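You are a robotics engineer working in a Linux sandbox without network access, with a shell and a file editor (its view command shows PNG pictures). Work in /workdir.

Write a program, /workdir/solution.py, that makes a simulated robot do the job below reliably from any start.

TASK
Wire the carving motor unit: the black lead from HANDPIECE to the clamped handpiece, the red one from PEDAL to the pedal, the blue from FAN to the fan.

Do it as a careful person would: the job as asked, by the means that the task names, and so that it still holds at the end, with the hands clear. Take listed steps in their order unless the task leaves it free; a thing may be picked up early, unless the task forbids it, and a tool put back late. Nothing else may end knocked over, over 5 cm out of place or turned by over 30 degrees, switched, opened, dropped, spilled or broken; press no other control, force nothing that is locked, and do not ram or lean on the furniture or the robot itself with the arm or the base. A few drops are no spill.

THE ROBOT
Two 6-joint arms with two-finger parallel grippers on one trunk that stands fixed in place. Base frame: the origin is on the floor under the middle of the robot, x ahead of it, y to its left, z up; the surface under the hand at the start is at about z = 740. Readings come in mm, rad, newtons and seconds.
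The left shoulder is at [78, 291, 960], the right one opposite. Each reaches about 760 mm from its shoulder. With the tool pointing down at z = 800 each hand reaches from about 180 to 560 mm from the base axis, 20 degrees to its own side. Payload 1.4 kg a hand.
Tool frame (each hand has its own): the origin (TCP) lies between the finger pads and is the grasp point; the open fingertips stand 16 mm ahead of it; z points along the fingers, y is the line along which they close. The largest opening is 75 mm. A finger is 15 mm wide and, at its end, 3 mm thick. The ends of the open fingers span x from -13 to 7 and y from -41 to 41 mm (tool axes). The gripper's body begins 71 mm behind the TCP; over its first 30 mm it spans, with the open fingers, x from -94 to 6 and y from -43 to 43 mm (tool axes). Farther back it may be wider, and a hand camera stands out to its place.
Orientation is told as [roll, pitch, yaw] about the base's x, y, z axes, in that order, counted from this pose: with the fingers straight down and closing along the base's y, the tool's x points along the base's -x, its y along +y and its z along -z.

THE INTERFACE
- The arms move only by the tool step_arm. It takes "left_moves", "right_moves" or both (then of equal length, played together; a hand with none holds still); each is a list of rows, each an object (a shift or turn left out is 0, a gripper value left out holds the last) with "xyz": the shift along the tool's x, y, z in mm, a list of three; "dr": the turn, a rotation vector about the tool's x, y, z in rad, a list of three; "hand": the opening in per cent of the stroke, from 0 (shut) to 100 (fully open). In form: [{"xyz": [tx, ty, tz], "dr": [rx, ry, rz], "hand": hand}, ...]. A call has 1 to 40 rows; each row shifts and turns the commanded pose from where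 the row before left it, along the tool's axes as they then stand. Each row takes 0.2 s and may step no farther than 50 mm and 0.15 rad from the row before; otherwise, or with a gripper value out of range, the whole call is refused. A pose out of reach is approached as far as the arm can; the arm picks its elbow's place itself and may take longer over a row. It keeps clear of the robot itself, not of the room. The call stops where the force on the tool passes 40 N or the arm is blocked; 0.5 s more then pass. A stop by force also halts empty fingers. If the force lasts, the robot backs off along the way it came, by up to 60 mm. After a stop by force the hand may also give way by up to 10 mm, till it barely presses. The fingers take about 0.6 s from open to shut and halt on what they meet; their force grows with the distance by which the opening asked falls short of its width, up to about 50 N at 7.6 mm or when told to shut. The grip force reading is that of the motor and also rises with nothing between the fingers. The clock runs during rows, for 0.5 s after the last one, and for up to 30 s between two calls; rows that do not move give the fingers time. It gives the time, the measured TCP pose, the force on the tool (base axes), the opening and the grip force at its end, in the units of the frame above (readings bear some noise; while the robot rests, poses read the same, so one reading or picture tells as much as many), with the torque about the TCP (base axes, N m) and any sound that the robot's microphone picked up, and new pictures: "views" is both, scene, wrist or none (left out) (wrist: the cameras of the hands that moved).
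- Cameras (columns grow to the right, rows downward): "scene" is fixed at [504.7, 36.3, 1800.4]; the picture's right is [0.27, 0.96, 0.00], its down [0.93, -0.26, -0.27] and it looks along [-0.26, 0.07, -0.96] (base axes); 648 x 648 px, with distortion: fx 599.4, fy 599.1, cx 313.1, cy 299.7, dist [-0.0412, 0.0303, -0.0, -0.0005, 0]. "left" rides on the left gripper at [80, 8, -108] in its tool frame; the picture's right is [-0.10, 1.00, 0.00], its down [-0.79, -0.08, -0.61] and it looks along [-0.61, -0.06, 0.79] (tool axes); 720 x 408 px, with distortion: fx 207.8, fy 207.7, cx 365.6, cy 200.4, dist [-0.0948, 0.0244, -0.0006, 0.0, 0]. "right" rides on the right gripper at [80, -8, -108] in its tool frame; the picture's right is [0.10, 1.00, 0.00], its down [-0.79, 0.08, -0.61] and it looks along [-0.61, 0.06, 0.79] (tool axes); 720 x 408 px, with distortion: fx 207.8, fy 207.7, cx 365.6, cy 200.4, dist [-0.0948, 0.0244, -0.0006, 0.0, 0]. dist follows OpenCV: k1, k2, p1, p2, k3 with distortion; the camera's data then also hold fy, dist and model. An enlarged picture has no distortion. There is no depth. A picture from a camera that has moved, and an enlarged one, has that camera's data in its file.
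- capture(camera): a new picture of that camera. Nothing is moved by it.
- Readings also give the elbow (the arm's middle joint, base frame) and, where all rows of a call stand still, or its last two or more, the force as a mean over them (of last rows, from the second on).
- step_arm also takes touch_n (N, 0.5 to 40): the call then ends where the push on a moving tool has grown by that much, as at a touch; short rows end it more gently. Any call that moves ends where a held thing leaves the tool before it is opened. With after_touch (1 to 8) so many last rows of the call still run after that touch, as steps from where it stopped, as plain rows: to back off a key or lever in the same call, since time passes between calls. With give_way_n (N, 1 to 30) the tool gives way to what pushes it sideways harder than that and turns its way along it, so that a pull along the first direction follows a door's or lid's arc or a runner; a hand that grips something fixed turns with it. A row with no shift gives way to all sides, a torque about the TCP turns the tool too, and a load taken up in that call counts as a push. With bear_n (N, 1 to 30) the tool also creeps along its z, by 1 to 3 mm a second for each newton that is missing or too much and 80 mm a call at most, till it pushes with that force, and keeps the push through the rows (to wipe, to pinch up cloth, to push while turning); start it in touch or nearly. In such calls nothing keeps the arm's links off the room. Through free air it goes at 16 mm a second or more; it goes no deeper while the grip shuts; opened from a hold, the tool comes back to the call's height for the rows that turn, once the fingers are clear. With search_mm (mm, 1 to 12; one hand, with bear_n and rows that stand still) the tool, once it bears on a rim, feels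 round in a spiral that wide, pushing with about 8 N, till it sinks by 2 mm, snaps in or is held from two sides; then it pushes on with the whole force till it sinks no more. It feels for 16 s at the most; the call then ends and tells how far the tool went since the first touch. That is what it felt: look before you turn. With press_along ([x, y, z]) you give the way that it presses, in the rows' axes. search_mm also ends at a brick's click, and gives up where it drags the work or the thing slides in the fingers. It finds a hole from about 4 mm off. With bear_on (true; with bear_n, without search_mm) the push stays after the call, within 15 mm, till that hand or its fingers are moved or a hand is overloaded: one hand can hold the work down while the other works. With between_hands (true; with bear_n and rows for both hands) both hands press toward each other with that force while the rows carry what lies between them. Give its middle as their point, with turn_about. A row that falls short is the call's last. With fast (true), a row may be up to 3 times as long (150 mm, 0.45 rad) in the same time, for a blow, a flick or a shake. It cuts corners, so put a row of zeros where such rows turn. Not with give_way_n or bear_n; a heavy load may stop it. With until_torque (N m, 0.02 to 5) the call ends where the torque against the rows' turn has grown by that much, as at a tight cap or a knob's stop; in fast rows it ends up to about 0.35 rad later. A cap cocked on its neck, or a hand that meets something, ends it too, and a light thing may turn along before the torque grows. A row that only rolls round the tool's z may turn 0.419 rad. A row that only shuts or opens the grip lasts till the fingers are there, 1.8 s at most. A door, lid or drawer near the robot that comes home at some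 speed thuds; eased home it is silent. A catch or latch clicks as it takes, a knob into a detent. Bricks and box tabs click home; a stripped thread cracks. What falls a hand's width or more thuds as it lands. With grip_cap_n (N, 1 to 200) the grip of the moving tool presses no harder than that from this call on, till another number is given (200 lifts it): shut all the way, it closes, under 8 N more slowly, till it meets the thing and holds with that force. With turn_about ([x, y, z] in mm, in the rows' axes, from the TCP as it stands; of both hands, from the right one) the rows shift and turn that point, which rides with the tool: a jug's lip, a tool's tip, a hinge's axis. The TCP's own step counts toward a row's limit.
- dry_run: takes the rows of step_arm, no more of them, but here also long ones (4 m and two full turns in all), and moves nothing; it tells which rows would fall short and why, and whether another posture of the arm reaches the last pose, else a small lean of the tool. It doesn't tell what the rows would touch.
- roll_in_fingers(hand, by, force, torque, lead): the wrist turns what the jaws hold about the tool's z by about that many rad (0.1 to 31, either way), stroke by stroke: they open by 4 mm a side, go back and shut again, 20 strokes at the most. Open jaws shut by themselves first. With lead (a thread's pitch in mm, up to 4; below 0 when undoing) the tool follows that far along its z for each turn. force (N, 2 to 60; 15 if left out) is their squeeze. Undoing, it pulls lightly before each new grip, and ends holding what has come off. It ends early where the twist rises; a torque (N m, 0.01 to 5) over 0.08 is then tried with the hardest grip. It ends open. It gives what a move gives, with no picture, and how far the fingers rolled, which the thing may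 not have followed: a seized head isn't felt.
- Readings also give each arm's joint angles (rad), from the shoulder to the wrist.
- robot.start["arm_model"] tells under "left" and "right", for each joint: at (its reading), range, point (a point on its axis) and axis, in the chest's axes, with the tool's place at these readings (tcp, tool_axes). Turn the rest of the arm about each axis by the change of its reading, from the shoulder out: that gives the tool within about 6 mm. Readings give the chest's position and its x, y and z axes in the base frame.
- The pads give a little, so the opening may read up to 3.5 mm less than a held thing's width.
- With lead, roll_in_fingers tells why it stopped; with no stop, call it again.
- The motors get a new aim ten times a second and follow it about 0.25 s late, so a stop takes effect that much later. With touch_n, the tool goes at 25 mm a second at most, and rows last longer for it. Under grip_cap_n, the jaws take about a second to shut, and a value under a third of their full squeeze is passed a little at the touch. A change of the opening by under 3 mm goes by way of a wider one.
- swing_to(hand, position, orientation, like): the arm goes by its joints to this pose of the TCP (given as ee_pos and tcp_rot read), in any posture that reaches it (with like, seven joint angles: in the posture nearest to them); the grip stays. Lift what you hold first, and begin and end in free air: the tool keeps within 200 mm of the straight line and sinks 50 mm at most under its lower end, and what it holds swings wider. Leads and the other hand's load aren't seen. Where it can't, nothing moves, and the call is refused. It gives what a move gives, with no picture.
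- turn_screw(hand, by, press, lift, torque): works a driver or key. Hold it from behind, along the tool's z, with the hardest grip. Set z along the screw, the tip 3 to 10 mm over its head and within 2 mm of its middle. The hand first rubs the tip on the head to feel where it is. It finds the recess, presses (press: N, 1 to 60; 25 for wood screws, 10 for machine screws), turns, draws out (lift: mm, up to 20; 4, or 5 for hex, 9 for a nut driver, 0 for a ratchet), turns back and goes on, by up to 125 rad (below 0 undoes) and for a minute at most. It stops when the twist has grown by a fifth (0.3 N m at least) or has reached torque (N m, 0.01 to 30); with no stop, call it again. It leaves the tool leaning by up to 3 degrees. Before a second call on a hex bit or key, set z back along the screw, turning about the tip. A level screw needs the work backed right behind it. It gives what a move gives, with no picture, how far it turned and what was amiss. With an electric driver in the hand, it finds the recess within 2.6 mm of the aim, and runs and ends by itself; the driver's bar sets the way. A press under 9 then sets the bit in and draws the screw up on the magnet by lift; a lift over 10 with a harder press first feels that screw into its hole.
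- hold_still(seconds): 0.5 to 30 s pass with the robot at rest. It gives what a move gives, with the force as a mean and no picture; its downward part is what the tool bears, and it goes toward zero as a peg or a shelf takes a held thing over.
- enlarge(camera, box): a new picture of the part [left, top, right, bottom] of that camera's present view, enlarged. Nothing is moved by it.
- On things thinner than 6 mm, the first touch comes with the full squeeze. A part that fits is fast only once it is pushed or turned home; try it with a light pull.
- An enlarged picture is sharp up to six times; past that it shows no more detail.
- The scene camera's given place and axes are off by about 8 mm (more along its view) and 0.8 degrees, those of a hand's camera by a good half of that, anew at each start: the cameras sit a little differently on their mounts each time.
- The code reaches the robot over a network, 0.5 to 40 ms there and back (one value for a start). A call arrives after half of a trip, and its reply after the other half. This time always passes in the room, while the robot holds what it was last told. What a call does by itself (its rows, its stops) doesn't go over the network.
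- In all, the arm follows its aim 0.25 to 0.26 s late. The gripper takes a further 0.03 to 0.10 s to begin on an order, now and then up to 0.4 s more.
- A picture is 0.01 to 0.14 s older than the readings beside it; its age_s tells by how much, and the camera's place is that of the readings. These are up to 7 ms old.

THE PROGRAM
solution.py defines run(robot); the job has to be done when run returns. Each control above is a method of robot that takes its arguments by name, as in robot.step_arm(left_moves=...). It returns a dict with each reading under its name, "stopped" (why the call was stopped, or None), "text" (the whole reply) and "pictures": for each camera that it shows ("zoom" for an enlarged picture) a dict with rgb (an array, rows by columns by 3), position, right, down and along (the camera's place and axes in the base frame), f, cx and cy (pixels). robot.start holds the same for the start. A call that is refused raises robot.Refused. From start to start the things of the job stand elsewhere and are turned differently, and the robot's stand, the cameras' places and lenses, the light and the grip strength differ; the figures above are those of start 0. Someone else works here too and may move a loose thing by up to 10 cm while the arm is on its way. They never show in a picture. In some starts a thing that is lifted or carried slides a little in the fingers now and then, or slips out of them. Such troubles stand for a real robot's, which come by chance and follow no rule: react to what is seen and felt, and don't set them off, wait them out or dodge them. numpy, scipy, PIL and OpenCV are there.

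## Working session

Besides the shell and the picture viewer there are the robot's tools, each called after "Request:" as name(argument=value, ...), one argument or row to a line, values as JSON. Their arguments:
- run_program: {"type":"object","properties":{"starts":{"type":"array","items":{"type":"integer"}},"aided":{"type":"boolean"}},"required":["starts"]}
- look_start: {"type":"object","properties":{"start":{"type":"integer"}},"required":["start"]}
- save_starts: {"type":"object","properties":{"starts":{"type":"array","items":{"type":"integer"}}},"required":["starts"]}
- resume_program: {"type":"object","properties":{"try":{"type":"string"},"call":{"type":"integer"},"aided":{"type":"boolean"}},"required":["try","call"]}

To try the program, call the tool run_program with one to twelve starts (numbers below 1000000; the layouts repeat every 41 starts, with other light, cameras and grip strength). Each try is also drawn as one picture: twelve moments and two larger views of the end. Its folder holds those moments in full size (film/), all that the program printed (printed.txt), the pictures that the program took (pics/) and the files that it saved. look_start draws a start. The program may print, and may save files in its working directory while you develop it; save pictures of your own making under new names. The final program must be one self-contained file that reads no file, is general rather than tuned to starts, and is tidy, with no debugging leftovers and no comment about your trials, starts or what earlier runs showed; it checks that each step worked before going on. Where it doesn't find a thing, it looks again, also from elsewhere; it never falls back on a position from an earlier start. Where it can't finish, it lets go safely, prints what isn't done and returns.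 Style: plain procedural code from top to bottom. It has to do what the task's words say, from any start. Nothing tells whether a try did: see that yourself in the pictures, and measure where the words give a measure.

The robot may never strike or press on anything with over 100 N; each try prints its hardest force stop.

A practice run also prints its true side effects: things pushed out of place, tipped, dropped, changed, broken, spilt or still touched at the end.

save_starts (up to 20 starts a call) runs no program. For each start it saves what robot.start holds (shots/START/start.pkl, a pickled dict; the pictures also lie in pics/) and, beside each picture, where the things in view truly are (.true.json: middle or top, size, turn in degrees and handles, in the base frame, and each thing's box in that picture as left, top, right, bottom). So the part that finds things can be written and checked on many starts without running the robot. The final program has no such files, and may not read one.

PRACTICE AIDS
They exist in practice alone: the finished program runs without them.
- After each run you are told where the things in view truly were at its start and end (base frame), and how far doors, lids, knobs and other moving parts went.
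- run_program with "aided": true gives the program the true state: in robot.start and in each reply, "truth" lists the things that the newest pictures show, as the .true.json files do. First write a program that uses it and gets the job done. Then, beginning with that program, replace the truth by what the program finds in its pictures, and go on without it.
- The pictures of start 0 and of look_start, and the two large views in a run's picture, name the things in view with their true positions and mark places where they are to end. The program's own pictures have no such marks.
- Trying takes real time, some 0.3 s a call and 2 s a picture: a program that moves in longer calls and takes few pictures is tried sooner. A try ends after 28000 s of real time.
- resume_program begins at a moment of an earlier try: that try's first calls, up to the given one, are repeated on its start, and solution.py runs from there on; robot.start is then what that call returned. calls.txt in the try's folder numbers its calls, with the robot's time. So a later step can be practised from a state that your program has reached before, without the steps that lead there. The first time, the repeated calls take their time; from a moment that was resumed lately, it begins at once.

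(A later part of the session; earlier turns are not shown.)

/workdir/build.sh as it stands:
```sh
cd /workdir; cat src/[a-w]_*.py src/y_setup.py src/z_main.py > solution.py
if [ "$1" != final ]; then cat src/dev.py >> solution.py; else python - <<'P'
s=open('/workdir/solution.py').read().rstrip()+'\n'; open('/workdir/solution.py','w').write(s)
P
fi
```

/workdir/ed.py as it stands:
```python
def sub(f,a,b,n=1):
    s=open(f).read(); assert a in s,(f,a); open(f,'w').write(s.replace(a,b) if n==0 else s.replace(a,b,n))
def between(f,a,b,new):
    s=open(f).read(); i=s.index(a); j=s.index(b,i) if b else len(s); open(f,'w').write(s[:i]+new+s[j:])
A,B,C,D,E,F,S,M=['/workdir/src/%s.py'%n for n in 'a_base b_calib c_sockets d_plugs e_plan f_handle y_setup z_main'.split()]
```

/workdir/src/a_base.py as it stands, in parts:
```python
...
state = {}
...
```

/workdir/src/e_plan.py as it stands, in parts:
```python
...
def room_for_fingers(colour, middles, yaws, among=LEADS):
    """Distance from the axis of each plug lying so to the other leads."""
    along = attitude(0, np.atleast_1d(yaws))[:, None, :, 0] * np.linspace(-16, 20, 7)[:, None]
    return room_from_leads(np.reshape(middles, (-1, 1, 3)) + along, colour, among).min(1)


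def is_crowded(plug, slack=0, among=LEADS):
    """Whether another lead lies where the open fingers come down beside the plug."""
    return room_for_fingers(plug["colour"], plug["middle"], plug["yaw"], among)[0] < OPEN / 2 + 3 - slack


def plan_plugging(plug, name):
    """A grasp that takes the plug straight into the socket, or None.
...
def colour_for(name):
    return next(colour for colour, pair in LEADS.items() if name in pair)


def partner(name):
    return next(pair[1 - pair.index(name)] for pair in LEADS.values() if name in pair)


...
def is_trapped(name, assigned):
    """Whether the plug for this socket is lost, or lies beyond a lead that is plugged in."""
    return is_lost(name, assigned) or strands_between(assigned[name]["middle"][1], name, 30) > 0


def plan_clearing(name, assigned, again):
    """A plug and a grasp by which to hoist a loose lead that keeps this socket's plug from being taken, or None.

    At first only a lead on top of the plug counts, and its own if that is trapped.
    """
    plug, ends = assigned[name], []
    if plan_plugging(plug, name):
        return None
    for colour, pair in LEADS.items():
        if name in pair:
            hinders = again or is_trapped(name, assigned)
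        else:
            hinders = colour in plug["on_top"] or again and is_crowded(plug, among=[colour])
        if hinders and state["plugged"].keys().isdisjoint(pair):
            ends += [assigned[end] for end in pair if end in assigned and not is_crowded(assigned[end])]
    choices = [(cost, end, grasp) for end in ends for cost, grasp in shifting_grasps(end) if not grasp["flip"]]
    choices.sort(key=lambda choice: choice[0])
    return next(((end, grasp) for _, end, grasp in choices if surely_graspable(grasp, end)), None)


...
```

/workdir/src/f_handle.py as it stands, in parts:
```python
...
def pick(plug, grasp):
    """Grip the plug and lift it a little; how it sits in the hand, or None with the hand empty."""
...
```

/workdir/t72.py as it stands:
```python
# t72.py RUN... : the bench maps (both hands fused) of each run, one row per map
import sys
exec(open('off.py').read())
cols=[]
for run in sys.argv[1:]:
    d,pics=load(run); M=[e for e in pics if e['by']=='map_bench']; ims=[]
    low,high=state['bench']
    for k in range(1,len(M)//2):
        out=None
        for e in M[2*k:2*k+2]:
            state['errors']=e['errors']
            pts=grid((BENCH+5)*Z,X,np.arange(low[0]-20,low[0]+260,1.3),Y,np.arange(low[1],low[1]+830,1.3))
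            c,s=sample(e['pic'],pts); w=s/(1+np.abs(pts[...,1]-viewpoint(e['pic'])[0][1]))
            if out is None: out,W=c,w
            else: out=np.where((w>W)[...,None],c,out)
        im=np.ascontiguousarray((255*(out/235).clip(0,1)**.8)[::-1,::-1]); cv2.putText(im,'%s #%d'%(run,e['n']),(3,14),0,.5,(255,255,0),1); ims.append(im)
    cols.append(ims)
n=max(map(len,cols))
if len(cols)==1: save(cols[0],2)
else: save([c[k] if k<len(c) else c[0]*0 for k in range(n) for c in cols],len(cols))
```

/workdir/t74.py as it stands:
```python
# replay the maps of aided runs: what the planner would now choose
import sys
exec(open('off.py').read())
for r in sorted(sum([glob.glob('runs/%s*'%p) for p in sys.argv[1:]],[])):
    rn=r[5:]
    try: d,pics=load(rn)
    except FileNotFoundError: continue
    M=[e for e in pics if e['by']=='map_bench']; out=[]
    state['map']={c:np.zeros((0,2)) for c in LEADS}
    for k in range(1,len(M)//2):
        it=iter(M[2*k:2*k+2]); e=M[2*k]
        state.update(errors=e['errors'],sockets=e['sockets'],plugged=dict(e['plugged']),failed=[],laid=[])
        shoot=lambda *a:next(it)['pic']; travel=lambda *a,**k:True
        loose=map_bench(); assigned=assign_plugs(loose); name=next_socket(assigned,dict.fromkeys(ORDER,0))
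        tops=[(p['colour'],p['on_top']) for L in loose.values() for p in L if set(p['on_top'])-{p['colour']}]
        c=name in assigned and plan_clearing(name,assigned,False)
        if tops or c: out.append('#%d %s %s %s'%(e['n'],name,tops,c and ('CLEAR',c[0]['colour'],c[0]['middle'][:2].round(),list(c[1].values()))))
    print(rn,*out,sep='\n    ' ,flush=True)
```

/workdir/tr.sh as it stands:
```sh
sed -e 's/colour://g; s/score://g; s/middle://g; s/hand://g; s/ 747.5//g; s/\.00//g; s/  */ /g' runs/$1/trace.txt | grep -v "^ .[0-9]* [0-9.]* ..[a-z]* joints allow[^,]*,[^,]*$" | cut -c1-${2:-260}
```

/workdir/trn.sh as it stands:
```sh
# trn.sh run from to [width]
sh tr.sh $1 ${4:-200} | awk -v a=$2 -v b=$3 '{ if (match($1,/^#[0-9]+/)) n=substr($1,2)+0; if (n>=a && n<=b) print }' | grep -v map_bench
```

View /workdir/tmp/m.png

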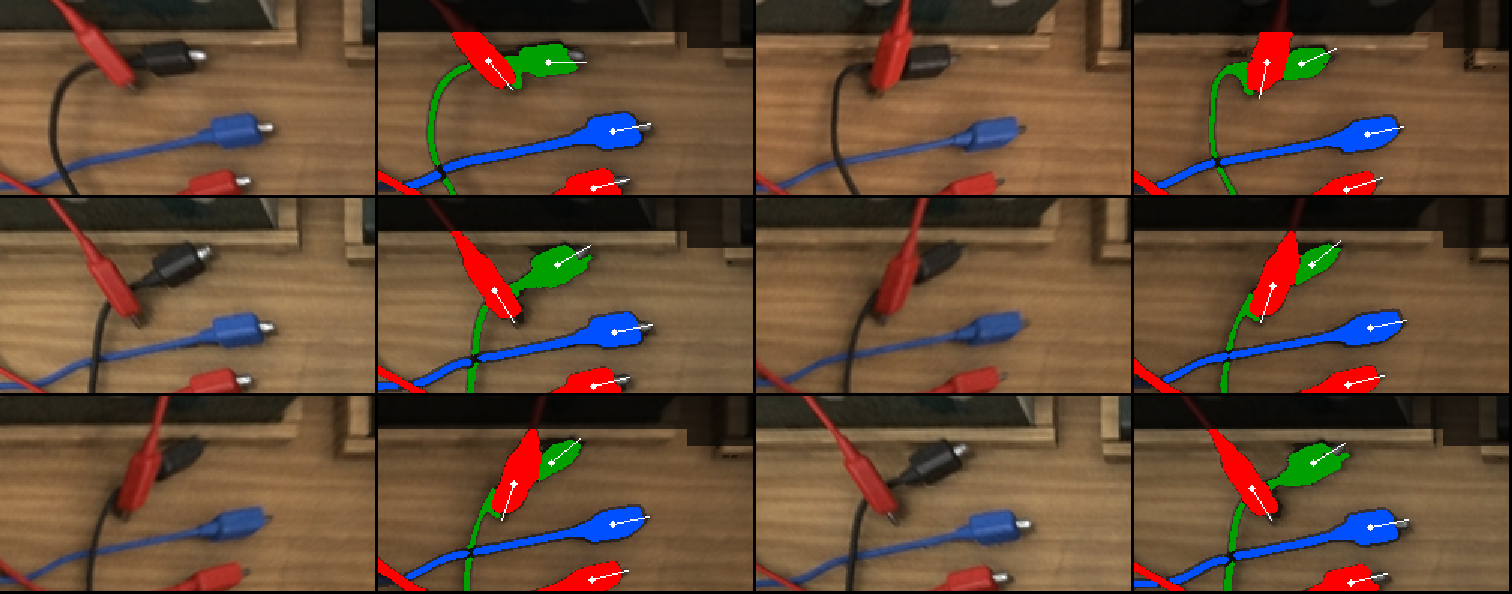

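```bash
cd /workdir && cp src_044/d_plugs.py src/ && python - <<'E'
exec(open('ed.py').read())
sub(E,'''    At first only a lead on top of the plug counts, and its own if that is trapped.
''','''    At a first try only a lead with a plug right by this one counts, and its own if that is trapped.
''')
sub(E,'''        if name in pair:
            hinders = again or is_trapped(name, assigned)
        else:
            hinders = colour in plug["on_top"] or again and is_crowded(plug, among=[colour])
        if hinders and state["plugged"].keys().isdisjoint(pair):
            ends += [assigned[end] for end in pair if end in assigned and not is_crowded(assigned[end])]
''','''        loose = [assigned[end] for end in pair if end in assigned and partner(end) not in state["plugged"]]
        if name in pair:
            hinders = again or is_trapped(name, assigned)
        else:
            hinders = (any(np.linalg.norm(end["middle"] - plug["middle"]) < 52 for end in loose)
                       or again and is_crowded(plug, among=[colour]))
        ends += [end for end in loose if hinders and not is_crowded(end)]
''')
sub('t74.py',"""tops=[(p['colour'],p['on_top']) for L in loose.values() for p in L if set(p['on_top'])-{p['colour']}]""","""tops=name in assigned and not plan_plugging(assigned[name],name) and ['room %d'%room_for_fingers(colour_for(name),assigned[name]['middle'],assigned[name]['yaw'])[0],partner(name) in state['plugged']]+[(p['colour'],int(np.linalg.norm(p['middle']-assigned[name]['middle']))) for p in assigned.values() if 0<np.linalg.norm(p['middle']-assigned[name]['middle'])<80]""")
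E
(python t74.py 042 037 036 > tmp/a.txt 2>&1 & python t74.py 040 039 038 035 034 > tmp/b.txt 2>&1; wait); cat tmp/a.txt tmp/b.txt | awk '/^0/{h=$0;n++;next}{print h,$0}END{print n}' | cut -c1-190
```

```text
036_start110     #184 PEDAL ['room 11', True] None
036_start110     #196 PEDAL ['room 11', True] None
036_start110     #245 fan ['room 214', False] None
036_start110     #296 FAN ['room 6', True] None
036_start143     #100 HANDPIECE ['room 8', True] None
036_start143     #146 pedal ['room 57', False] None
036_start143     #199 PEDAL ['room 26', True, ('blue', 55)] None
036_start143     #248 fan ['room 284', False] None
036_start143     #298 FAN ['room 7', True] None
036_start144     #98 HANDPIECE ['room 5', True] None
036_start144     #146 pedal ['room 116', False] None
036_start144     #276 fan ['room 200', False] None
036_start145     #256 FAN ['room 8', True] None
036_start146     #97 handpiece ['room 4', True] None
036_start146     #225 fan ['room 140', False] None
036_start146     #280 FAN ['room 8', True] None
036_start147     #162 pedal ['room 152', False] None
036_start147     #220 PEDAL ['room 3', True] None
036_start147     #271 fan ['room 207', False] None
036_start147     #323 FAN ['room 5', True] None
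036_start148     #121 handpiece ['room 5', True] None
036_start148     #267 fan ['room 360', False] None
036_start149     #178 PEDAL ['room 5', True] None
036_start149     #225 fan ['room 207', False] None
036_start150     #99 HANDPIECE ['room 3', True] None
036_start150     #161 pedal ['room 100', False] None
036_start150     #178 pedal ['room 69', False] None
036_start150     #232 PEDAL ['room 11', True] None
036_start150     #279 fan ['room 229', False] None
036_start152     #178 PEDAL ['room 9', True, ('blue', 61)] None
036_start152     #216 PEDAL ['room 3', True, ('blue', 69)] None
036_start152     #223 PEDAL ['room 4', True, ('blue', 70)] None
036_start152     #269 PEDAL ['room 4', True, ('blue', 34)] ('CLEAR', 'blue', array([403., 349.]), ['left', 15, 3.5, -12, 0, 2.5])
036_start152     #318 fan ['room 264', False] None
036_start152     #371 FAN ['room 4', True] None
036_start154     #257 fan ['room 230', False] None
036_start69     #103 HANDPIECE ['room 8', True] None
036_start69     #150 pedal ['room 150', False] None
036_start69     #261 fan ['room 204', False] None
037_start164     #100 HANDPIECE ['room 3', True, ('blue', 59)] None
037_start164     #146 pedal ['room 136', False] None
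037_start165     #99 handpiece ['room 5', True, ('blue', 46)] ('CLEAR', 'blue', array([ 358., -244.]), ['right', 15, 3.5, 0, 0, 4.0])
037_start165     #227 fan ['room 247', False] None
037_start165     #280 FAN ['room 7', True] None
037_start168     #214 fan ['room 321', False] None
037_start168     #310 fan ['room 116', True] None
037_start168     #346 fan ['room 12', True] None
037_start168     #362 fan ['room 11', True] None
037_start168     #366 fan ['room 180', True] None
037_start168     #441 fan ['room 252', True] None
037_start168     #479 fan ['room 16', True] None
037_start168     #489 fan ['room 11', True] None
037_start168     #585 fan ['room 8', True] None
037_start168     #589 fan ['room 214', True] None
037_start168     #599 fan ['room 4', True] None
037_start168     #606 fan ['room 167', True] None
037_start168     #610 fan ['room 174', True] None
037_start168     #755 FAN ['room 11', False] None
037_start168     #762 FAN ['room 12', False] None
037_start168     #778 fan ['room 86', False] None
037_start168     #819 fan ['room 208', True] None
037_start168     #823 fan ['room 252', True] None
037_start168     #859 fan ['room 156', True] None
037_start168     #866 fan ['room 164', True] None
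037_start168     #873 fan ['room 162', True] None
037_start168     #909 fan ['room 189', True] None
037_start168     #913 fan ['room 222', True] None
037_start170     #180 PEDAL ['room 7', True] None
037_start170     #232 fan ['room 217', False] None
037_start170     #283 FAN ['room 6', True] None
037_start172     #97 HANDPIECE ['room 7', True, ('blue', 76)] None
037_start172     #184 PEDAL ['room 6', True, ('blue', 37)] ('CLEAR', 'blue', array([433., 295.]), ['left', 15, 3.5, -24, 0, 1.0])
037_start172     #232 fan ['room 277', False] None
037_start174     #219 fan ['room 290', False] None
037_start176     #133 pedal ['room 156', False] None
037_start176     #225 fan ['room 252', False] None
037_start177     #196 PEDAL ['room 7', True, ('blue', 43)] ('CLEAR', 'blue', array([378., 444.]), ['left', 15, 3.5, 0, 0, 4.0])
037_start177     #250 fan ['room 294', False] None
037_start177     #306 FAN ['room 11', True] None
037_start178     #97 HANDPIECE ['room 5', True] None
037_start178     #147 pedal ['room 74', False] None
037_start178     #282 FAN ['room 9', True] None
037_start181     #98 HANDPIECE ['room 8', True, ('red', 72)] None
037_start181     #114 HANDPIECE ['room 18', True, ('red', 61)] None
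037_start181     #202 PEDAL ['room 72', True] None
037_start183     #104 handpiece ['room 9', True, ('blue', 59)] None
037_start183     #150 pedal ['room 36', False] None
037_start183     #207 PEDAL ['room 23', True, ('blue', 54)] None
037_start183     #255 fan ['room 193', False] None
037_start183     #310 FAN ['room 13', True] None
037_start194     #135 pedal ['room 132', False] None
037_start194     #231 fan ['room 303', False] None
042_start122     #173 PEDAL ['room 13', True, ('blue', 57)] None
042_start32     #98 HANDPIECE ['room 0', True, ('red', 44), ('blue', 57)] ('CLEAR', 'red', array([364., -14.]), ['left', 15, 3.5, 0, 0, 4.0])
042_start32     #105 HANDPIECE ['room 14', True, ('red', 44), ('blue', 57)] ('CLEAR', 'red', array([365., -14.]), ['left', 15, 3.5, 0, 0, 4.0])
042_start32     #121 HANDPIECE ['room 5', True, ('red', 61), ('blue', 59)] None
042_start70     #100 HANDPIECE ['room 15', True, ('blue', 68)] None
042_start70     #196 PEDAL ['room 8', True, ('blue', 61)] None
042_start73     #98 HANDPIECE ['room 0', True, ('red', 41), ('blue', 63)] ('CLEAR', 'red', array([363., -14.]), ['left', 15, 3.5, 0, 0, 4.0])
042_start73     #114 HANDPIECE ['room 1', True, ('red', 56), ('red', 47)] ('CLEAR', 'red', array([346., -14.]), ['left', 15, 3.5, 0, 0, 4.0])
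042_start73     #161 pedal ['room 35', False, ('red', 46), ('blue', 50)] ('CLEAR', 'blue', array([403., -29.]), ['left', 15, 3.5, 0, 0, 4.0])
042_start77     #100 HANDPIECE ['room 7', True, ('blue', 58)] None
042_start77     #111 HANDPIECE ['room 7', True, ('blue', 61)] None
042_start77     #118 HANDPIECE ['room 6', True, ('blue', 59)] None
034_start28     #177 PEDAL ['room 4', True] None
034_start28     #225 fan ['room 148', False] None
034_start28     #276 FAN ['room 9', True] None
034_start30     #140 pedal ['room 131', False] None
034_start30     #233 fan ['room 304', False] None
034_start30     #281 FAN ['room 9', True] None
035_start110     #213 handpiece ['room 6', True, ('blue', 26)] ('CLEAR', 'blue', array([373., 379.]), ['left', 15, 3.5, 0, 0, 4.0])
035_start110     #307 PEDAL ['room 7', True] None
035_start110     #399 FAN ['room 9', True] None
035_start112     #139 pedal ['room 130', False] None
035_start112     #237 fan ['room 301', False] None
035_start136     #225 fan ['room 257', False] None
035_start136     #277 FAN ['room 11', True] None
035_start137     #100 HANDPIECE ['room 15', True] None
035_start137     #151 pedal ['room 75', False] None
035_start138     #102 HANDPIECE ['room 0', True] None
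035_start138     #149 pedal ['room 150', False] None
035_start138     #204 PEDAL ['room 14', True] None
035_start138     #255 fan ['room 183', False] None
035_start138     #311 FAN ['room 6', True] None
035_start139     #98 HANDPIECE ['room 10', True] None
035_start139     #143 pedal ['room 138', False] None
035_start139     #195 PEDAL ['room 7', True] None
035_start139     #280 FAN ['room 11', True] None
035_start71     #139 pedal ['room 128', False] None
035_start71     #237 fan ['room 304', False] None
035_start71     #292 FAN ['room 10', True] None
040_start168     #102 handpiece ['room 12', True] None
040_start168     #230 fan ['room 321', False] None
040_start168     #281 FAN ['room 11', True] None
040_start213     #97 HANDPIECE ['room 13', True, ('blue', 68)] None
040_start213     #191 PEDAL ['room 5', True, ('blue', 51)] ('CLEAR', 'blue', array([ 389., -156.]), ['left', 30, 5.0, 0, 0, 4.0])
040_start213     #242 fan ['room 279', False] None
040_start213     #294 FAN ['room 2', True] None
040_start214     #213 fan ['room 321', False] None
040_start215     #102 handpiece ['room 9', True, ('blue', 41)] ('CLEAR', 'blue', array([ 494., -207.]), ['right', 30, 5.0, 0, 0, 4.0])
040_start215     #230 fan ['room 287', False] None
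040_start220     #102 HANDPIECE ['room 6', True] None
040_start220     #120 HANDPIECE ['room 14', True] None
040_start220     #167 pedal ['room 152', False] None
040_start220     #223 PEDAL ['room 3', True] None
040_start220     #270 fan ['room 137', False] None
040_start220     #321 FAN ['room 8', True] None
040_start223     #58 handpiece ['room 45', False, ('blue', 65)] None
040_start223     #184 PEDAL ['room 26', True, ('blue', 66)] None
040_start225     #133 pedal ['room 57', False] None
040_start225     #189 PEDAL ['room 21', True, ('blue', 49)] ('CLEAR', 'blue', array([403., 345.]), ['left', 15, 3.5, -12, 0, 2.5])
040_start225     #237 fan ['room 282', False] None
040_start225     #287 FAN ['room 9', True] None
040_start227     #138 pedal ['room 124', False] None
040_start227     #190 PEDAL ['room 11', True, ('blue', 75)] None
040_start232     #97 HANDPIECE ['room 7', True] None
040_start232     #143 pedal ['room 83', False] None
040_start232     #195 PEDAL ['room 13', True] None
040_start232     #239 fan ['room 227', False] None
040_start234     #175 PEDAL ['room 6', True, ('blue', 58)] None
040_start234     #223 fan ['room 288', False] None
040_start234     #275 FAN ['room 10', True] None
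040_start248     #130 pedal ['room 116', False] None
040_start248     #261 FAN ['room 9', True] None
040_start252     #181 PEDAL ['room 9', True] None
040_start252     #228 fan ['room 205', False] None
54
```

```bash
cd /workdir && python - <<'E'
exec(open('ed.py').read())
sub(E,'''    At a first try only a lead with a plug right by this one counts, and its own if that is trapped.
''','''    At a first try only a lead heaped round the plug counts, and its own if that is trapped.
''')
sub(E,'''            hinders = (any(np.linalg.norm(end["middle"] - plug["middle"]) < 52 for end in loose)
                       or again and is_crowded(plug, among=[colour]))
''','''            heaped = sum(np.linalg.norm(end["middle"] - plug["middle"]) < 120 for end in loose) == 2
            hinders = heaped or again and is_crowded(plug, among=[colour])
''')
E
sh build.sh final && awk 'length>120' solution.py; python -c "import solution"; sh build.sh
```

```text
(no output)
```

Request:
run_program(
  starts=[32,73,114,40,122,81,36,77],
  aided=true,
)

```text
start 32: the program ran to its end; ended at 636 s after 348 calls; force stops 0; side effects: none; picture: runs/045_start32/film.png
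truly, at the start (base frame, mm): red lead middle [304.0, -91.0, 744.0]; red plug middle [349.0, 134.0, 752.0], turned 10.0 degrees; red plug middle [280.0, -319.0, 747.0], turned 145.0 degrees; blue lead middle [358.0, 199.0, 743.0]; blue plug middle [323.0, 427.0, 747.0], turned 97.0 degrees; blue plug middle [393.0, -28.0, 747.0], turned 115.0 degrees; black lead middle [331.0, 61.0, 743.0]; black plug middle [299.0, 284.0, 747.0], turned -173.0 degrees; black plug middle [353.0, -164.0, 747.0], turned -79.0 degrees; carving motor unit middle [521.0, 60.0, 800.0], turned -90.0 degrees; clamped handpiece middle [505.0, -150.0, 772.0], turned -90.0 degrees; dust fan middle [529.0, 320.0, 837.0], turned -90.0 degrees; speed pedal middle [517.0, -290.0, 765.0], turned -90.0 degrees
truly, at the end (base frame, mm): red lead middle [337.0, -151.0, 768.0]; red plug middle [444.0, -18.0, 780.0], turned 92.0 degrees; red plug middle [434.0, -290.0, 762.0], turned -90.0 degrees; blue lead middle [332.0, 220.0, 761.0]; blue plug middle [459.0, 284.0, 771.0], turned -13.0 degrees; blue plug middle [443.0, 138.0, 778.0], turned 0.0 degrees; black lead middle [319.0, -62.0, 762.0]; black plug middle [443.0, 60.0, 779.0], turned -89.0 degrees; black plug middle [411.0, -150.0, 785.0], turned 119.0 degrees; gold ball burr middle [325.0, 545.0, 770.0], turned -90.0 degrees; blue taper burr middle [325.0, 585.0, 771.0], turned -90.0 degrees; ribbed lock ring middle [170.0, 550.0, 755.0], turned -90.0 degrees; burr block middle [325.0, 585.0, 750.0], turned -90.0 degrees; collet spindle middle [325.0, 625.0, 789.0], turned -90.0 degrees; dust fan middle [529.0, 320.0, 837.0], turned -90.0 degrees; drive coupling middle [100.0, 630.0, 750.0], turned -90.0 degrees
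t=636 maps 8 presses [2, 1, 1, 1, 1, 1]
real 1222 s, cpu 28 s, pics 67

start 73: the program ran to its end; ended at 1478 s after 679 calls; force stops 0; side effects: none; picture: runs/045_start73/film.png
truly, at the start (base frame, mm): red lead middle [304.0, -91.0, 744.0]; red plug middle [349.0, 134.0, 752.0], turned 10.0 degrees; red plug middle [280.0, -319.0, 747.0], turned 145.0 degrees; blue lead middle [358.0, 199.0, 743.0]; blue plug middle [323.0, 427.0, 747.0], turned 97.0 degrees; blue plug middle [393.0, -28.0, 747.0], turned 115.0 degrees; black lead middle [331.0, 61.0, 743.0]; black plug middle [299.0, 284.0, 747.0], turned -173.0 degrees; black plug middle [353.0, -164.0, 747.0], turned -79.0 degrees; carving motor unit middle [521.0, 60.0, 800.0], turned -90.0 degrees; clamped handpiece middle [505.0, -150.0, 772.0], turned -90.0 degrees; dust fan middle [529.0, 320.0, 837.0], turned -90.0 degrees; speed pedal middle [517.0, -290.0, 765.0], turned -90.0 degrees
truly, at the end (base frame, mm): red lead middle [392.0, -160.0, 767.0]; red plug middle [394.0, -38.0, 747.0], turned -56.0 degrees; red plug middle [434.0, -291.0, 762.0], turned 6.0 degrees; blue lead middle [284.0, 300.0, 765.0]; blue plug middle [378.0, 286.0, 753.0], turned 165.0 degrees; blue plug middle [381.0, 183.0, 747.0], turned -28.0 degrees; black lead middle [316.0, -42.0, 761.0]; black plug middle [443.0, 60.0, 780.0], turned -143.0 degrees; black plug middle [410.0, -151.0, 785.0], turned -118.0 degrees; gold ball burr middle [325.0, 545.0, 770.0], turned -90.0 degrees; blue taper burr middle [325.0, 585.0, 771.0], turned -90.0 degrees; ribbed lock ring middle [170.0, 550.0, 755.0], turned -90.0 degrees; burr block middle [325.0, 585.0, 750.0], turned -90.0 degrees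; collet spindle middle [325.0, 625.0, 789.0], turned -90.0 degrees; nose tip middle [200.0, 625.0, 745.0], turned -90.0 degrees; dust fan middle [529.0, 320.0, 837.0], turned -90.0 degrees
Not done: the red lead is not in the socket PEDAL.
Not done: the blue lead is not in the socket FAN.
Not done: the blue lead is not in the socket fan.
t=1478 maps 31 presses [1, 3, 0, 4, 0, 0]
real 2852 s, cpu 110 s, pics 150

start 114: the program ran to its end; ended at 828 s after 516 calls; force stops 0; side effects: none; picture: runs/045_start114/film.png
truly, at the start (base frame, mm): red lead middle [304.0, -91.0, 744.0]; red plug middle [349.0, 134.0, 752.0], turned 10.0 degrees; red plug middle [279.0, -319.0, 747.0], turned 145.0 degrees; blue lead middle [358.0, 199.0, 743.0]; blue plug middle [323.0, 426.0, 747.0], turned 97.0 degrees; blue plug middle [393.0, -28.0, 747.0], turned 115.0 degrees; black lead middle [331.0, 61.0, 743.0]; black plug middle [299.0, 284.0, 747.0], turned -173.0 degrees; black plug middle [353.0, -164.0, 747.0], turned -79.0 degrees; clamped handpiece middle [504.0, -150.0, 772.0], turned -90.0 degrees; carving motor unit middle [521.0, 60.0, 800.0], turned -90.0 degrees; dust fan middle [529.0, 320.0, 837.0], turned -90.0 degrees; speed pedal middle [516.0, -290.0, 765.0], turned -90.0 degrees
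truly, at the end (base frame, mm): red lead middle [342.0, -142.0, 756.0]; red plug middle [322.0, -339.0, 750.0], turned 152.0 degrees; red plug middle [444.0, -19.0, 780.0], turned -52.0 degrees; blue lead middle [358.0, 199.0, 743.0]; blue plug middle [323.0, 426.0, 747.0], turned 114.0 degrees; blue plug middle [392.0, -28.0, 747.0], turned 26.0 degrees; black lead middle [314.0, -30.0, 763.0]; black plug middle [444.0, 60.0, 780.0], turned -90.0 degrees; black plug middle [405.0, -150.0, 781.0], turned -123.0 degrees; speed pedal middle [516.0, -290.0, 765.0], turned -90.0 degrees; clamped handpiece middle [505.0, -150.0, 772.0], turned -90.0 degrees; gold ball burr middle [325.0, 545.0, 770.0], turned -90.0 degrees; blue taper burr middle [325.0, 585.0, 771.0], turned -90.0 degrees; ribbed lock ring middle [170.0, 550.0, 755.0], turned -90.0 degrees; burr block middle [325.0, 585.0, 750.0], turned -90.0 degrees; collet spindle middle [325.0, 625.0, 789.0], turned -90.0 degrees
Not done: the red lead is not in the socket pedal.
Not done: the blue lead is not in the socket FAN.
Not done: the blue lead is not in the socket fan.
t=828 maps 31 presses [1, 1, 1, 0, 0, 0]
real 1642 s, cpu 57 s, pics 107

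start 40: the program ran to its end; ended at 665 s after 327 calls; force stops 0; side effects: none; picture: runs/045_start40/film.png
truly, at the start (base frame, mm): red lead middle [386.0, -175.0, 744.0]; red plug middle [372.0, 53.0, 747.0], turned -103.0 degrees; red plug middle [388.0, -405.0, 747.0], turned 10.0 degrees; blue lead middle [398.0, -59.0, 743.0]; blue plug middle [389.0, 169.0, 747.0], turned -66.0 degrees; blue plug middle [408.0, -286.0, 747.0], turned -72.0 degrees; black lead middle [343.0, -114.0, 743.0]; black plug middle [347.0, 115.0, 747.0], turned 92.0 degrees; black plug middle [339.0, -344.0, 747.0], turned 36.0 degrees; clamped handpiece middle [555.0, -250.0, 772.0], turned -90.0 degrees; speed pedal middle [567.0, -390.0, 765.0], turned -90.0 degrees; carving motor unit middle [572.0, -40.0, 800.0], turned -90.0 degrees; dust fan middle [579.0, 220.0, 837.0], turned -90.0 degrees
truly, at the end (base frame, mm): red lead middle [388.0, -241.0, 785.0]; red plug middle [493.0, -118.0, 780.0], turned -159.0 degrees; red plug middle [484.0, -389.0, 764.0], turned -89.0 degrees; blue lead middle [386.0, 96.0, 755.0]; blue plug middle [508.0, 186.0, 771.0], turned -6.0 degrees; blue plug middle [493.0, 38.0, 781.0], turned -13.0 degrees; black lead middle [367.0, -138.0, 769.0]; black plug middle [494.0, -40.0, 780.0], turned -90.0 degrees; black plug middle [461.0, -249.0, 785.0], turned -33.0 degrees; ribbed lock ring middle [220.0, 450.0, 755.0], turned -90.0 degrees; gold ball burr middle [375.0, 445.0, 770.0], turned -90.0 degrees; blue taper burr middle [375.0, 485.0, 771.0], turned -90.0 degrees; collet spindle middle [375.0, 525.0, 789.0], turned -90.0 degrees; burr block middle [375.0, 485.0, 750.0], turned -90.0 degrees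; speed pedal middle [568.0, -390.0, 765.0], turned -90.0 degrees; dust fan middle [579.0, 220.0, 837.0], turned -90.0 degrees
t=665 maps 9 presses [1, 1, 1, 1, 1, 1]
real 1254 s, cpu 27 s, pics 66

start 122: the program ran to its end; ended at 856 s after 408 calls; force stops 0; side effects: none; picture: runs/045_start122/film.png
truly, at the start (base frame, mm): red lead middle [386.0, -176.0, 744.0]; red plug middle [372.0, 53.0, 747.0], turned -103.0 degrees; red plug middle [388.0, -405.0, 747.0], turned 10.0 degrees; blue lead middle [398.0, -59.0, 743.0]; blue plug middle [389.0, 169.0, 747.0], turned -66.0 degrees; blue plug middle [408.0, -286.0, 747.0], turned -72.0 degrees; black lead middle [343.0, -115.0, 743.0]; black plug middle [347.0, 115.0, 747.0], turned 92.0 degrees; black plug middle [339.0, -344.0, 747.0], turned 36.0 degrees; clamped handpiece middle [554.0, -250.0, 772.0], turned -90.0 degrees; carving motor unit middle [571.0, -40.0, 800.0], turned -90.0 degrees; speed pedal middle [566.0, -390.0, 765.0], turned -90.0 degrees; dust fan middle [579.0, 220.0, 837.0], turned -90.0 degrees
truly, at the end (base frame, mm): red lead middle [384.0, -249.0, 772.0]; red plug middle [493.0, -118.0, 780.0], turned 117.0 degrees; red plug middle [484.0, -389.0, 764.0], turned 36.0 degrees; blue lead middle [441.0, 159.0, 762.0]; blue plug middle [508.0, 185.0, 771.0], turned -91.0 degrees; blue plug middle [494.0, 39.0, 780.0], turned -92.0 degrees; black lead middle [365.0, -137.0, 764.0]; black plug middle [494.0, -39.0, 779.0], turned -91.0 degrees; black plug middle [460.0, -249.0, 785.0], turned -107.0 degrees; ribbed lock ring middle [220.0, 450.0, 755.0], turned -90.0 degrees; gold ball burr middle [375.0, 445.0, 770.0], turned -90.0 degrees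; blue taper burr middle [375.0, 485.0, 771.0], turned -90.0 degrees; nose tip middle [250.0, 525.0, 745.0], turned -90.0 degrees; collet spindle middle [375.0, 525.0, 789.0], turned -90.0 degrees; burr block middle [375.0, 485.0, 750.0], turned -90.0 degrees; speed pedal middle [567.0, -390.0, 765.0], turned -90.0 degrees
t=856 maps 12 presses [1, 1, 1, 1, 1, 1]
real 1618 s, cpu 45 s, pics 81

start 81: the program ran to its end; ended at 577 s after 297 calls; force stops 0; side effects: none; picture: runs/045_start81/film.png
truly, at the start (base frame, mm): red lead middle [386.0, -176.0, 744.0]; red plug middle [372.0, 53.0, 747.0], turned -103.0 degrees; red plug middle [388.0, -405.0, 747.0], turned 10.0 degrees; blue lead middle [398.0, -59.0, 743.0]; blue plug middle [389.0, 169.0, 747.0], turned -66.0 degrees; blue plug middle [408.0, -286.0, 747.0], turned -72.0 degrees; black lead middle [343.0, -115.0, 743.0]; black plug middle [347.0, 115.0, 747.0], turned 92.0 degrees; black plug middle [339.0, -344.0, 747.0], turned 36.0 degrees; gold ball burr middle [375.0, 445.0, 770.0], turned -90.0 degrees; blue taper burr middle [375.0, 485.0, 771.0], turned -90.0 degrees; ribbed lock ring middle [220.0, 450.0, 755.0], turned -90.0 degrees; burr block middle [375.0, 485.0, 750.0], turned -90.0 degrees; collet spindle middle [375.0, 525.0, 789.0], turned -90.0 degrees; dust fan middle [579.0, 220.0, 837.0], turned -90.0 degrees; nose tip middle [250.0, 525.0, 745.0], turned -90.0 degrees
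truly, at the end (base frame, mm): red lead middle [388.0, -239.0, 787.0]; red plug middle [493.0, -118.0, 780.0], turned -90.0 degrees; red plug middle [484.0, -389.0, 764.0], turned -76.0 degrees; blue lead middle [388.0, 92.0, 756.0]; blue plug middle [509.0, 185.0, 772.0], turned -163.0 degrees; blue plug middle [494.0, 38.0, 780.0], turned 137.0 degrees; black lead middle [368.0, -140.0, 773.0]; black plug middle [494.0, -40.0, 780.0], turned -90.0 degrees; black plug middle [460.0, -249.0, 785.0], turned -53.0 degrees; ribbed lock ring middle [220.0, 450.0, 755.0], turned -90.0 degrees; gold ball burr middle [375.0, 445.0, 770.0], turned -90.0 degrees; blue taper burr middle [375.0, 485.0, 771.0], turned -90.0 degrees; collet spindle middle [375.0, 525.0, 789.0], turned -90.0 degrees; burr block middle [375.0, 485.0, 750.0], turned -90.0 degrees; speed pedal middle [567.0, -390.0, 765.0], turned -90.0 degrees; dust fan middle [579.0, 220.0, 837.0], turned -90.0 degrees
t=576 maps 8 presses [1, 1, 1, 1, 1, 1]
real 1090 s, cpu 24 s, pics 62

start 36: the program ran to its end; ended at 710 s after 379 calls; force stops 0; side effects: none; picture: runs/045_start36/film.png
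truly, at the start (base frame, mm): red lead middle [302.0, -156.0, 743.0]; red plug middle [284.0, 74.0, 747.0], turned 9.0 degrees; red plug middle [320.0, -385.0, 747.0], turned 26.0 degrees; blue lead middle [328.0, 123.0, 743.0]; blue plug middle [294.0, 350.0, 747.0], turned 111.0 degrees; blue plug middle [362.0, -105.0, 747.0], turned 127.0 degrees; black lead middle [333.0, -82.0, 743.0]; black plug middle [299.0, 146.0, 747.0], turned 101.0 degrees; black plug middle [367.0, -309.0, 747.0], turned 45.0 degrees; gold ball burr middle [275.0, 495.0, 770.0], turned -90.0 degrees; blue taper burr middle [275.0, 535.0, 771.0], turned -90.0 degrees; collet spindle middle [275.0, 575.0, 789.0], turned -90.0 degrees; dust fan middle [479.0, 270.0, 837.0], turned -90.0 degrees; burr block middle [275.0, 535.0, 750.0], turned -90.0 degrees; clamped handpiece middle [454.0, -200.0, 772.0], turned -90.0 degrees; speed pedal middle [466.0, -340.0, 765.0], turned -90.0 degrees
truly, at the end (base frame, mm): red lead middle [285.0, -206.0, 760.0]; red plug middle [394.0, -68.0, 780.0], turned 32.0 degrees; red plug middle [384.0, -340.0, 764.0], turned -44.0 degrees; blue lead middle [283.0, 168.0, 763.0]; blue plug middle [409.0, 234.0, 771.0], turned -19.0 degrees; blue plug middle [394.0, 88.0, 780.0], turned -22.0 degrees; black lead middle [265.0, -96.0, 760.0]; black plug middle [394.0, 10.0, 779.0], turned -90.0 degrees; black plug middle [361.0, -200.0, 785.0], turned 173.0 degrees; gold ball burr middle [275.0, 495.0, 770.0], turned -90.0 degrees; blue taper burr middle [275.0, 535.0, 771.0], turned -90.0 degrees; collet spindle middle [275.0, 575.0, 789.0], turned -90.0 degrees; burr block middle [275.0, 535.0, 750.0], turned -90.0 degrees; dust fan middle [479.0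, 270.0, 837.0], turned -90.0 degrees; speed pedal middle [467.0, -340.0, 765.0], turned -90.0 degrees; carving tool leaflet middle [469.0, 680.0, 873.0], turned -90.0 degrees
t=710 maps 10 presses [1, 1, 1, 1, 1, 1]
real 1306 s, cpu 35 s, pics 77

start 77: the program ran to its end; ended at 625 s after 337 calls; force stops 0; side effects: none; picture: runs/045_start77/film.png
truly, at the start (base frame, mm): red lead middle [302.0, -156.0, 743.0]; red plug middle [284.0, 74.0, 747.0], turned 9.0 degrees; red plug middle [320.0, -385.0, 747.0], turned 26.0 degrees; blue lead middle [328.0, 123.0, 743.0]; blue plug middle [294.0, 350.0, 747.0], turned 111.0 degrees; blue plug middle [362.0, -105.0, 747.0], turned 127.0 degrees; black lead middle [333.0, -82.0, 743.0]; black plug middle [299.0, 146.0, 747.0], turned 101.0 degrees; black plug middle [367.0, -309.0, 747.0], turned 45.0 degrees; clamped handpiece middle [454.0, -200.0, 772.0], turned -90.0 degrees; carving motor unit middle [471.0, 10.0, 800.0], turned -90.0 degrees; speed pedal middle [466.0, -340.0, 765.0], turned -90.0 degrees; dust fan middle [479.0, 270.0, 837.0], turned -90.0 degrees
truly, at the end (base frame, mm): red lead middle [285.0, -206.0, 758.0]; red plug middle [395.0, -68.0, 780.0], turned -90.0 degrees; red plug middle [384.0, -340.0, 763.0], turned 126.0 degrees; blue lead middle [283.0, 169.0, 763.0]; blue plug middle [409.0, 234.0, 772.0], turned -16.0 degrees; blue plug middle [394.0, 88.0, 778.0], turned 13.0 degrees; black lead middle [266.0, -97.0, 761.0]; black plug middle [395.0, 10.0, 780.0], turned -90.0 degrees; black plug middle [361.0, -200.0, 785.0], turned 159.0 degrees; gold ball burr middle [275.0, 495.0, 770.0], turned -90.0 degrees; blue taper burr middle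 [275.0, 535.0, 771.0], turned -90.0 degrees; collet spindle middle [275.0, 575.0, 789.0], turned -90.0 degrees; burr block middle [275.0, 535.0, 750.0], turned -90.0 degrees; dust fan middle [479.0, 270.0, 837.0], turned -90.0 degrees; speed pedal middle [467.0, -340.0, 765.0], turned -90.0 degrees; clamped handpiece middle [455.0, -200.0, 772.0], turned -90.0 degrees
t=625 maps 8 presses [1, 1, 1, 1, 1, 1]
real 1148 s, cpu 27 s, pics 68
```

```bash
cd /workdir; cat > brief.sh <<'E'
# brief.sh run from to
sh trn.sh $1 $2 $3 400 | grep -v "pose\|path\|true\|set_gap\|straddle\|line_up\|press_home\|sight_socket\|landing_spot\|clearing(.*None\|look_near\|pick() -> (" | sed -e 's/ahead:[-0-9.]*,//; s/flip:0,//; s/roll:0,//; s/ t=[0-9]*//' | cut -c1-130
E
sh brief.sh 045_start73 60 900 | head -110; sed -i 's/for k in range(1,len(M)\/\/2):/for k in list(range(1,len(M)\/\/2))[int(os.environ.get("F",0)):][:int(os.environ.get("N",12))]:/; s/^import sys$/import sys,os/' t72.py; N=14 python t72.py 045_start73
```

```text
#60 next_socket() -> handpiece
 grasp ['right', 18, 15, 0, 0, 0]
 #74 151.3 ['heard: thud']
#75 hoist(handpiece) -> None
 #91 178.0 ['heard: snap']
#101 next_socket() -> HANDPIECE
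#101 plan_shift(HANDPIECE) -> ({left,lean:45,lift:4}, {black,0.57,[431. 72.8],yaw:3})
#104 pick() -> None
 grasp ['left', 45, 6.5, 0, 0, 4.0]
#108 next_socket() -> HANDPIECE
#108 plan_shift(HANDPIECE) -> ({right,lean:45,roll:12,lift:2.50}, {black,0.57,[418.9 -89.6],yaw:-60})
#111 pick() -> None
 grasp ['right', 45, 1.5, 12, 0, 2.5]
#115 next_socket() -> HANDPIECE
#115 plan_shift(HANDPIECE) -> ({left,lean:45,roll:12,lift:2.50}, {black,0.56,[435.8 77.7],yaw:0})
#118 pick() -> None
 grasp ['left', 45, 6.5, 12, 0, 2.5]
#122 next_socket() -> HANDPIECE
#122 plan_shift(HANDPIECE) -> ({right,lean:45,roll:12,lift:2.50}, {black,0.56,[419.9 -92.6],yaw:-60})
#125 pick() -> None
 grasp ['right', 45, 6.5, 12, 0, 2.5]
#129 next_socket() -> HANDPIECE
 #134 256.5 ['heard: pop']
#135 work_plug(handpiece) -> ({right,lean:18,lift:0}, ([-10.5 -0. 14.5], [-0.9 -0. 0.3]))
#140 hoist(handpiece) -> None
 #157 328.5 ['heard: snap']
#167 next_socket() -> HANDPIECE
#167 plan_shift(HANDPIECE) -> ({left,lean:15,roll:12,lift:2.50}, {black,0.66,[345.1 -81.4],yaw:-108})
#170 pick() -> None
 grasp ['left', 15, -5.5, 12, 0, 2.5]
#174 next_socket() -> HANDPIECE
#174 plan_shift(HANDPIECE) -> ({left,lean:0,roll:12,lift:2.50}, {black,0.63,[396. 106.2],yaw:-78})
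#177 pick() -> None
 grasp ['left', 0, 2.0, 12, 0, 2.5]
#181 next_socket() -> HANDPIECE
#181 plan_shift(HANDPIECE) -> ({left,lean:30,roll:12,lift:2.50}, {black,0.66,[348.7 -84.8],yaw:-106.50})
#184 pick() -> None
 grasp ['left', 30, 0.0, 12, 0, 2.5]
#188 next_socket() -> HANDPIECE
#188 plan_shift(HANDPIECE) -> ({left,lean:15,roll:12,lift:2.50}, {black,0.65,[344.1 -85.4],yaw:-108})
#191 pick() -> None
 grasp ['left', 15, 3.5, 12, 0, 2.5]
#195 next_socket() -> HANDPIECE
 #201 420.1 ['heard: pop']
#202 work_plug(handpiece) -> ({right,lean:18,lift:0}, ([-9.1 -0. 15.6], [-0.9 0. 0.3]))
#207 hoist(handpiece) -> None
 #223 488.2 ['heard: snap']
#233 next_socket() -> HANDPIECE
#233 plan_shift(HANDPIECE) -> ({left,lean:45,roll:12,lift:2.50}, {black,0.72,[ 360.5 -101.2 ],yaw:-79.50})
 grasp ['left', 45, 6.5, 12, 0, 2.5]
 grasp ['left', 44, 15, 0, 0, 0]
 #273 571.2 ['heard: snap']
#283 next_socket() -> pedal
#283 plan_shift(pedal) -> ({left,lean:15,lift:4}, {red,0.84,[341.2 -15.2],yaw:-36})
 grasp ['left', 15, 3.5, 0, 0, 4.0]
 grasp ['right', 36, 15, 0, 0, 0]
#311 hoist(pedal) -> None
#340 next_socket() -> PEDAL
#340 plan_shift(PEDAL) -> ({left,lean:30,flip:180,lift:4}, {red,0.88,[411.3 -81.3],yaw:-154.50})
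 grasp ['left', 30, 5.0, 0, 180, 4.0]
#356 next_socket() -> PEDAL
#356 plan_shift(PEDAL) -> ({left,lean:45,flip:180,lift:4}, {red,0.89,[431.2 -59.2],yaw:-153})
 grasp ['left', 45, 6.5, 0, 180, 4.0]
#372 next_socket() -> PEDAL
#372 plan_shift(PEDAL) -> ({left,lean:45,flip:180,lift:4}, {red,0.87,[433.3 -1. ],yaw:-175.50})
 grasp ['left', 45, 6.5, 0, 180, 4.0]
#388 next_socket() -> PEDAL
#388 plan_clearing(PEDAL) -> ({blue,0.73,[331.4 426.1],yaw:96}, {left,lean:15,lift:4})
 grasp ['left', 15, 3.5, 0, 0, 4.0]
#400 hoist(fan) -> None
#405 set_aside(fan) -> None
#409 next_socket() -> PEDAL
 #414 901.3 ['heard: pop']
#415 work_plug(pedal) -> ({right,lean:36,lift:0}, ([-10. 0. 16.3], [-0.8 0. 0.6]))
#420 hoist(pedal) -> None
 #436 970.3 ['heard: snap']
#446 next_socket() -> PEDAL
#446 plan_shift(PEDAL) -> ({left,lean:45,flip:180,lift:4}, {red,0.82,[431.9 -26.9],yaw:-183})
 grasp ['left', 45, 6.5, 0, 180, 4.0]
#463 next_socket() -> PEDAL
#463 plan_shift(PEDAL) -> ({left,lean:45,flip:180,lift:4}, {red,0.81,[404.6 -8.5],yaw:-190.50})
 grasp ['left', 45, 6.5, 0, 180, 4.0]
#479 next_socket() -> PEDAL
#479 plan_shift(PEDAL) -> ({left,lean:30,flip:180,lift:4}, {red,0.81,[407.1 -29.7],yaw:-153})
 grasp ['left', 30, 5.0, 0, 180, 4.0]
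#495 next_socket() -> PEDAL
#495 plan_shift(PEDAL) -> ({right,lean:30,flip:180,lift:4}, {red,0.83,[ 301.7 -203.9 ],yaw:-133.50})
 grasp ['right', 30, 5.0, 0, 180, 4.0]
#511 next_socket() -> PEDAL
 #516 1118.5 ['heard: pop']
#517 work_plug(pedal) -> ({right,lean:36,lift:0}, ([-8. 0. 17.5], [-0.8 -0. 0.6]))
#522 hoist(pedal) -> None
 #538 1187.6 ['heard: snap']
#548 next_socket() -> PEDAL
#548 plan_shift(PEDAL) -> ({left,lean:30,flip:180,lift:4}, {red,0.85,[400.3 -43. ],yaw:-150})
 grasp ['left', 30, 5.0, 0, 180, 4.0]
#564 next_socket() -> PEDAL
#564 plan_shift(PEDAL) -> ({left,lean:45,flip:180,lift:4}, {red,0.83,[417.4 -42. ],yaw:-136.50})
 grasp ['left', 45, 6.5, 0, 180, 4.0]
#580 next_socket() -> PEDAL
#580 plan_shift(PEDAL) -> ({right,lean:30,flip:180,lift:4}, {red,0.83,[ 323.3 -212.6 ],yaw:-124.50})
 grasp ['right', 30, 5.0, 0, 180, 4.0]
#596 next_socket() -> PEDAL
#596 plan_shift(PEDAL) -> ({right,lean:0,roll:-12,lift:2.50}, {red,0.91,[ 327. -235.4 ],yaw:-100.50})
 grasp ['right', 0, 2.0, -12, 0, 2.5]
#614 next_socket() -> PEDAL
 #619 1335.6 ['heard: pop']
#620 work_plug(pedal) -> ({right,lean:36,lift:0}, ([-7.4 -0. 16.4], [-0.8 -0. 0.6]))
#625 hoist(pedal) -> None
 #640 1404.2 ['heard: snap']
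```

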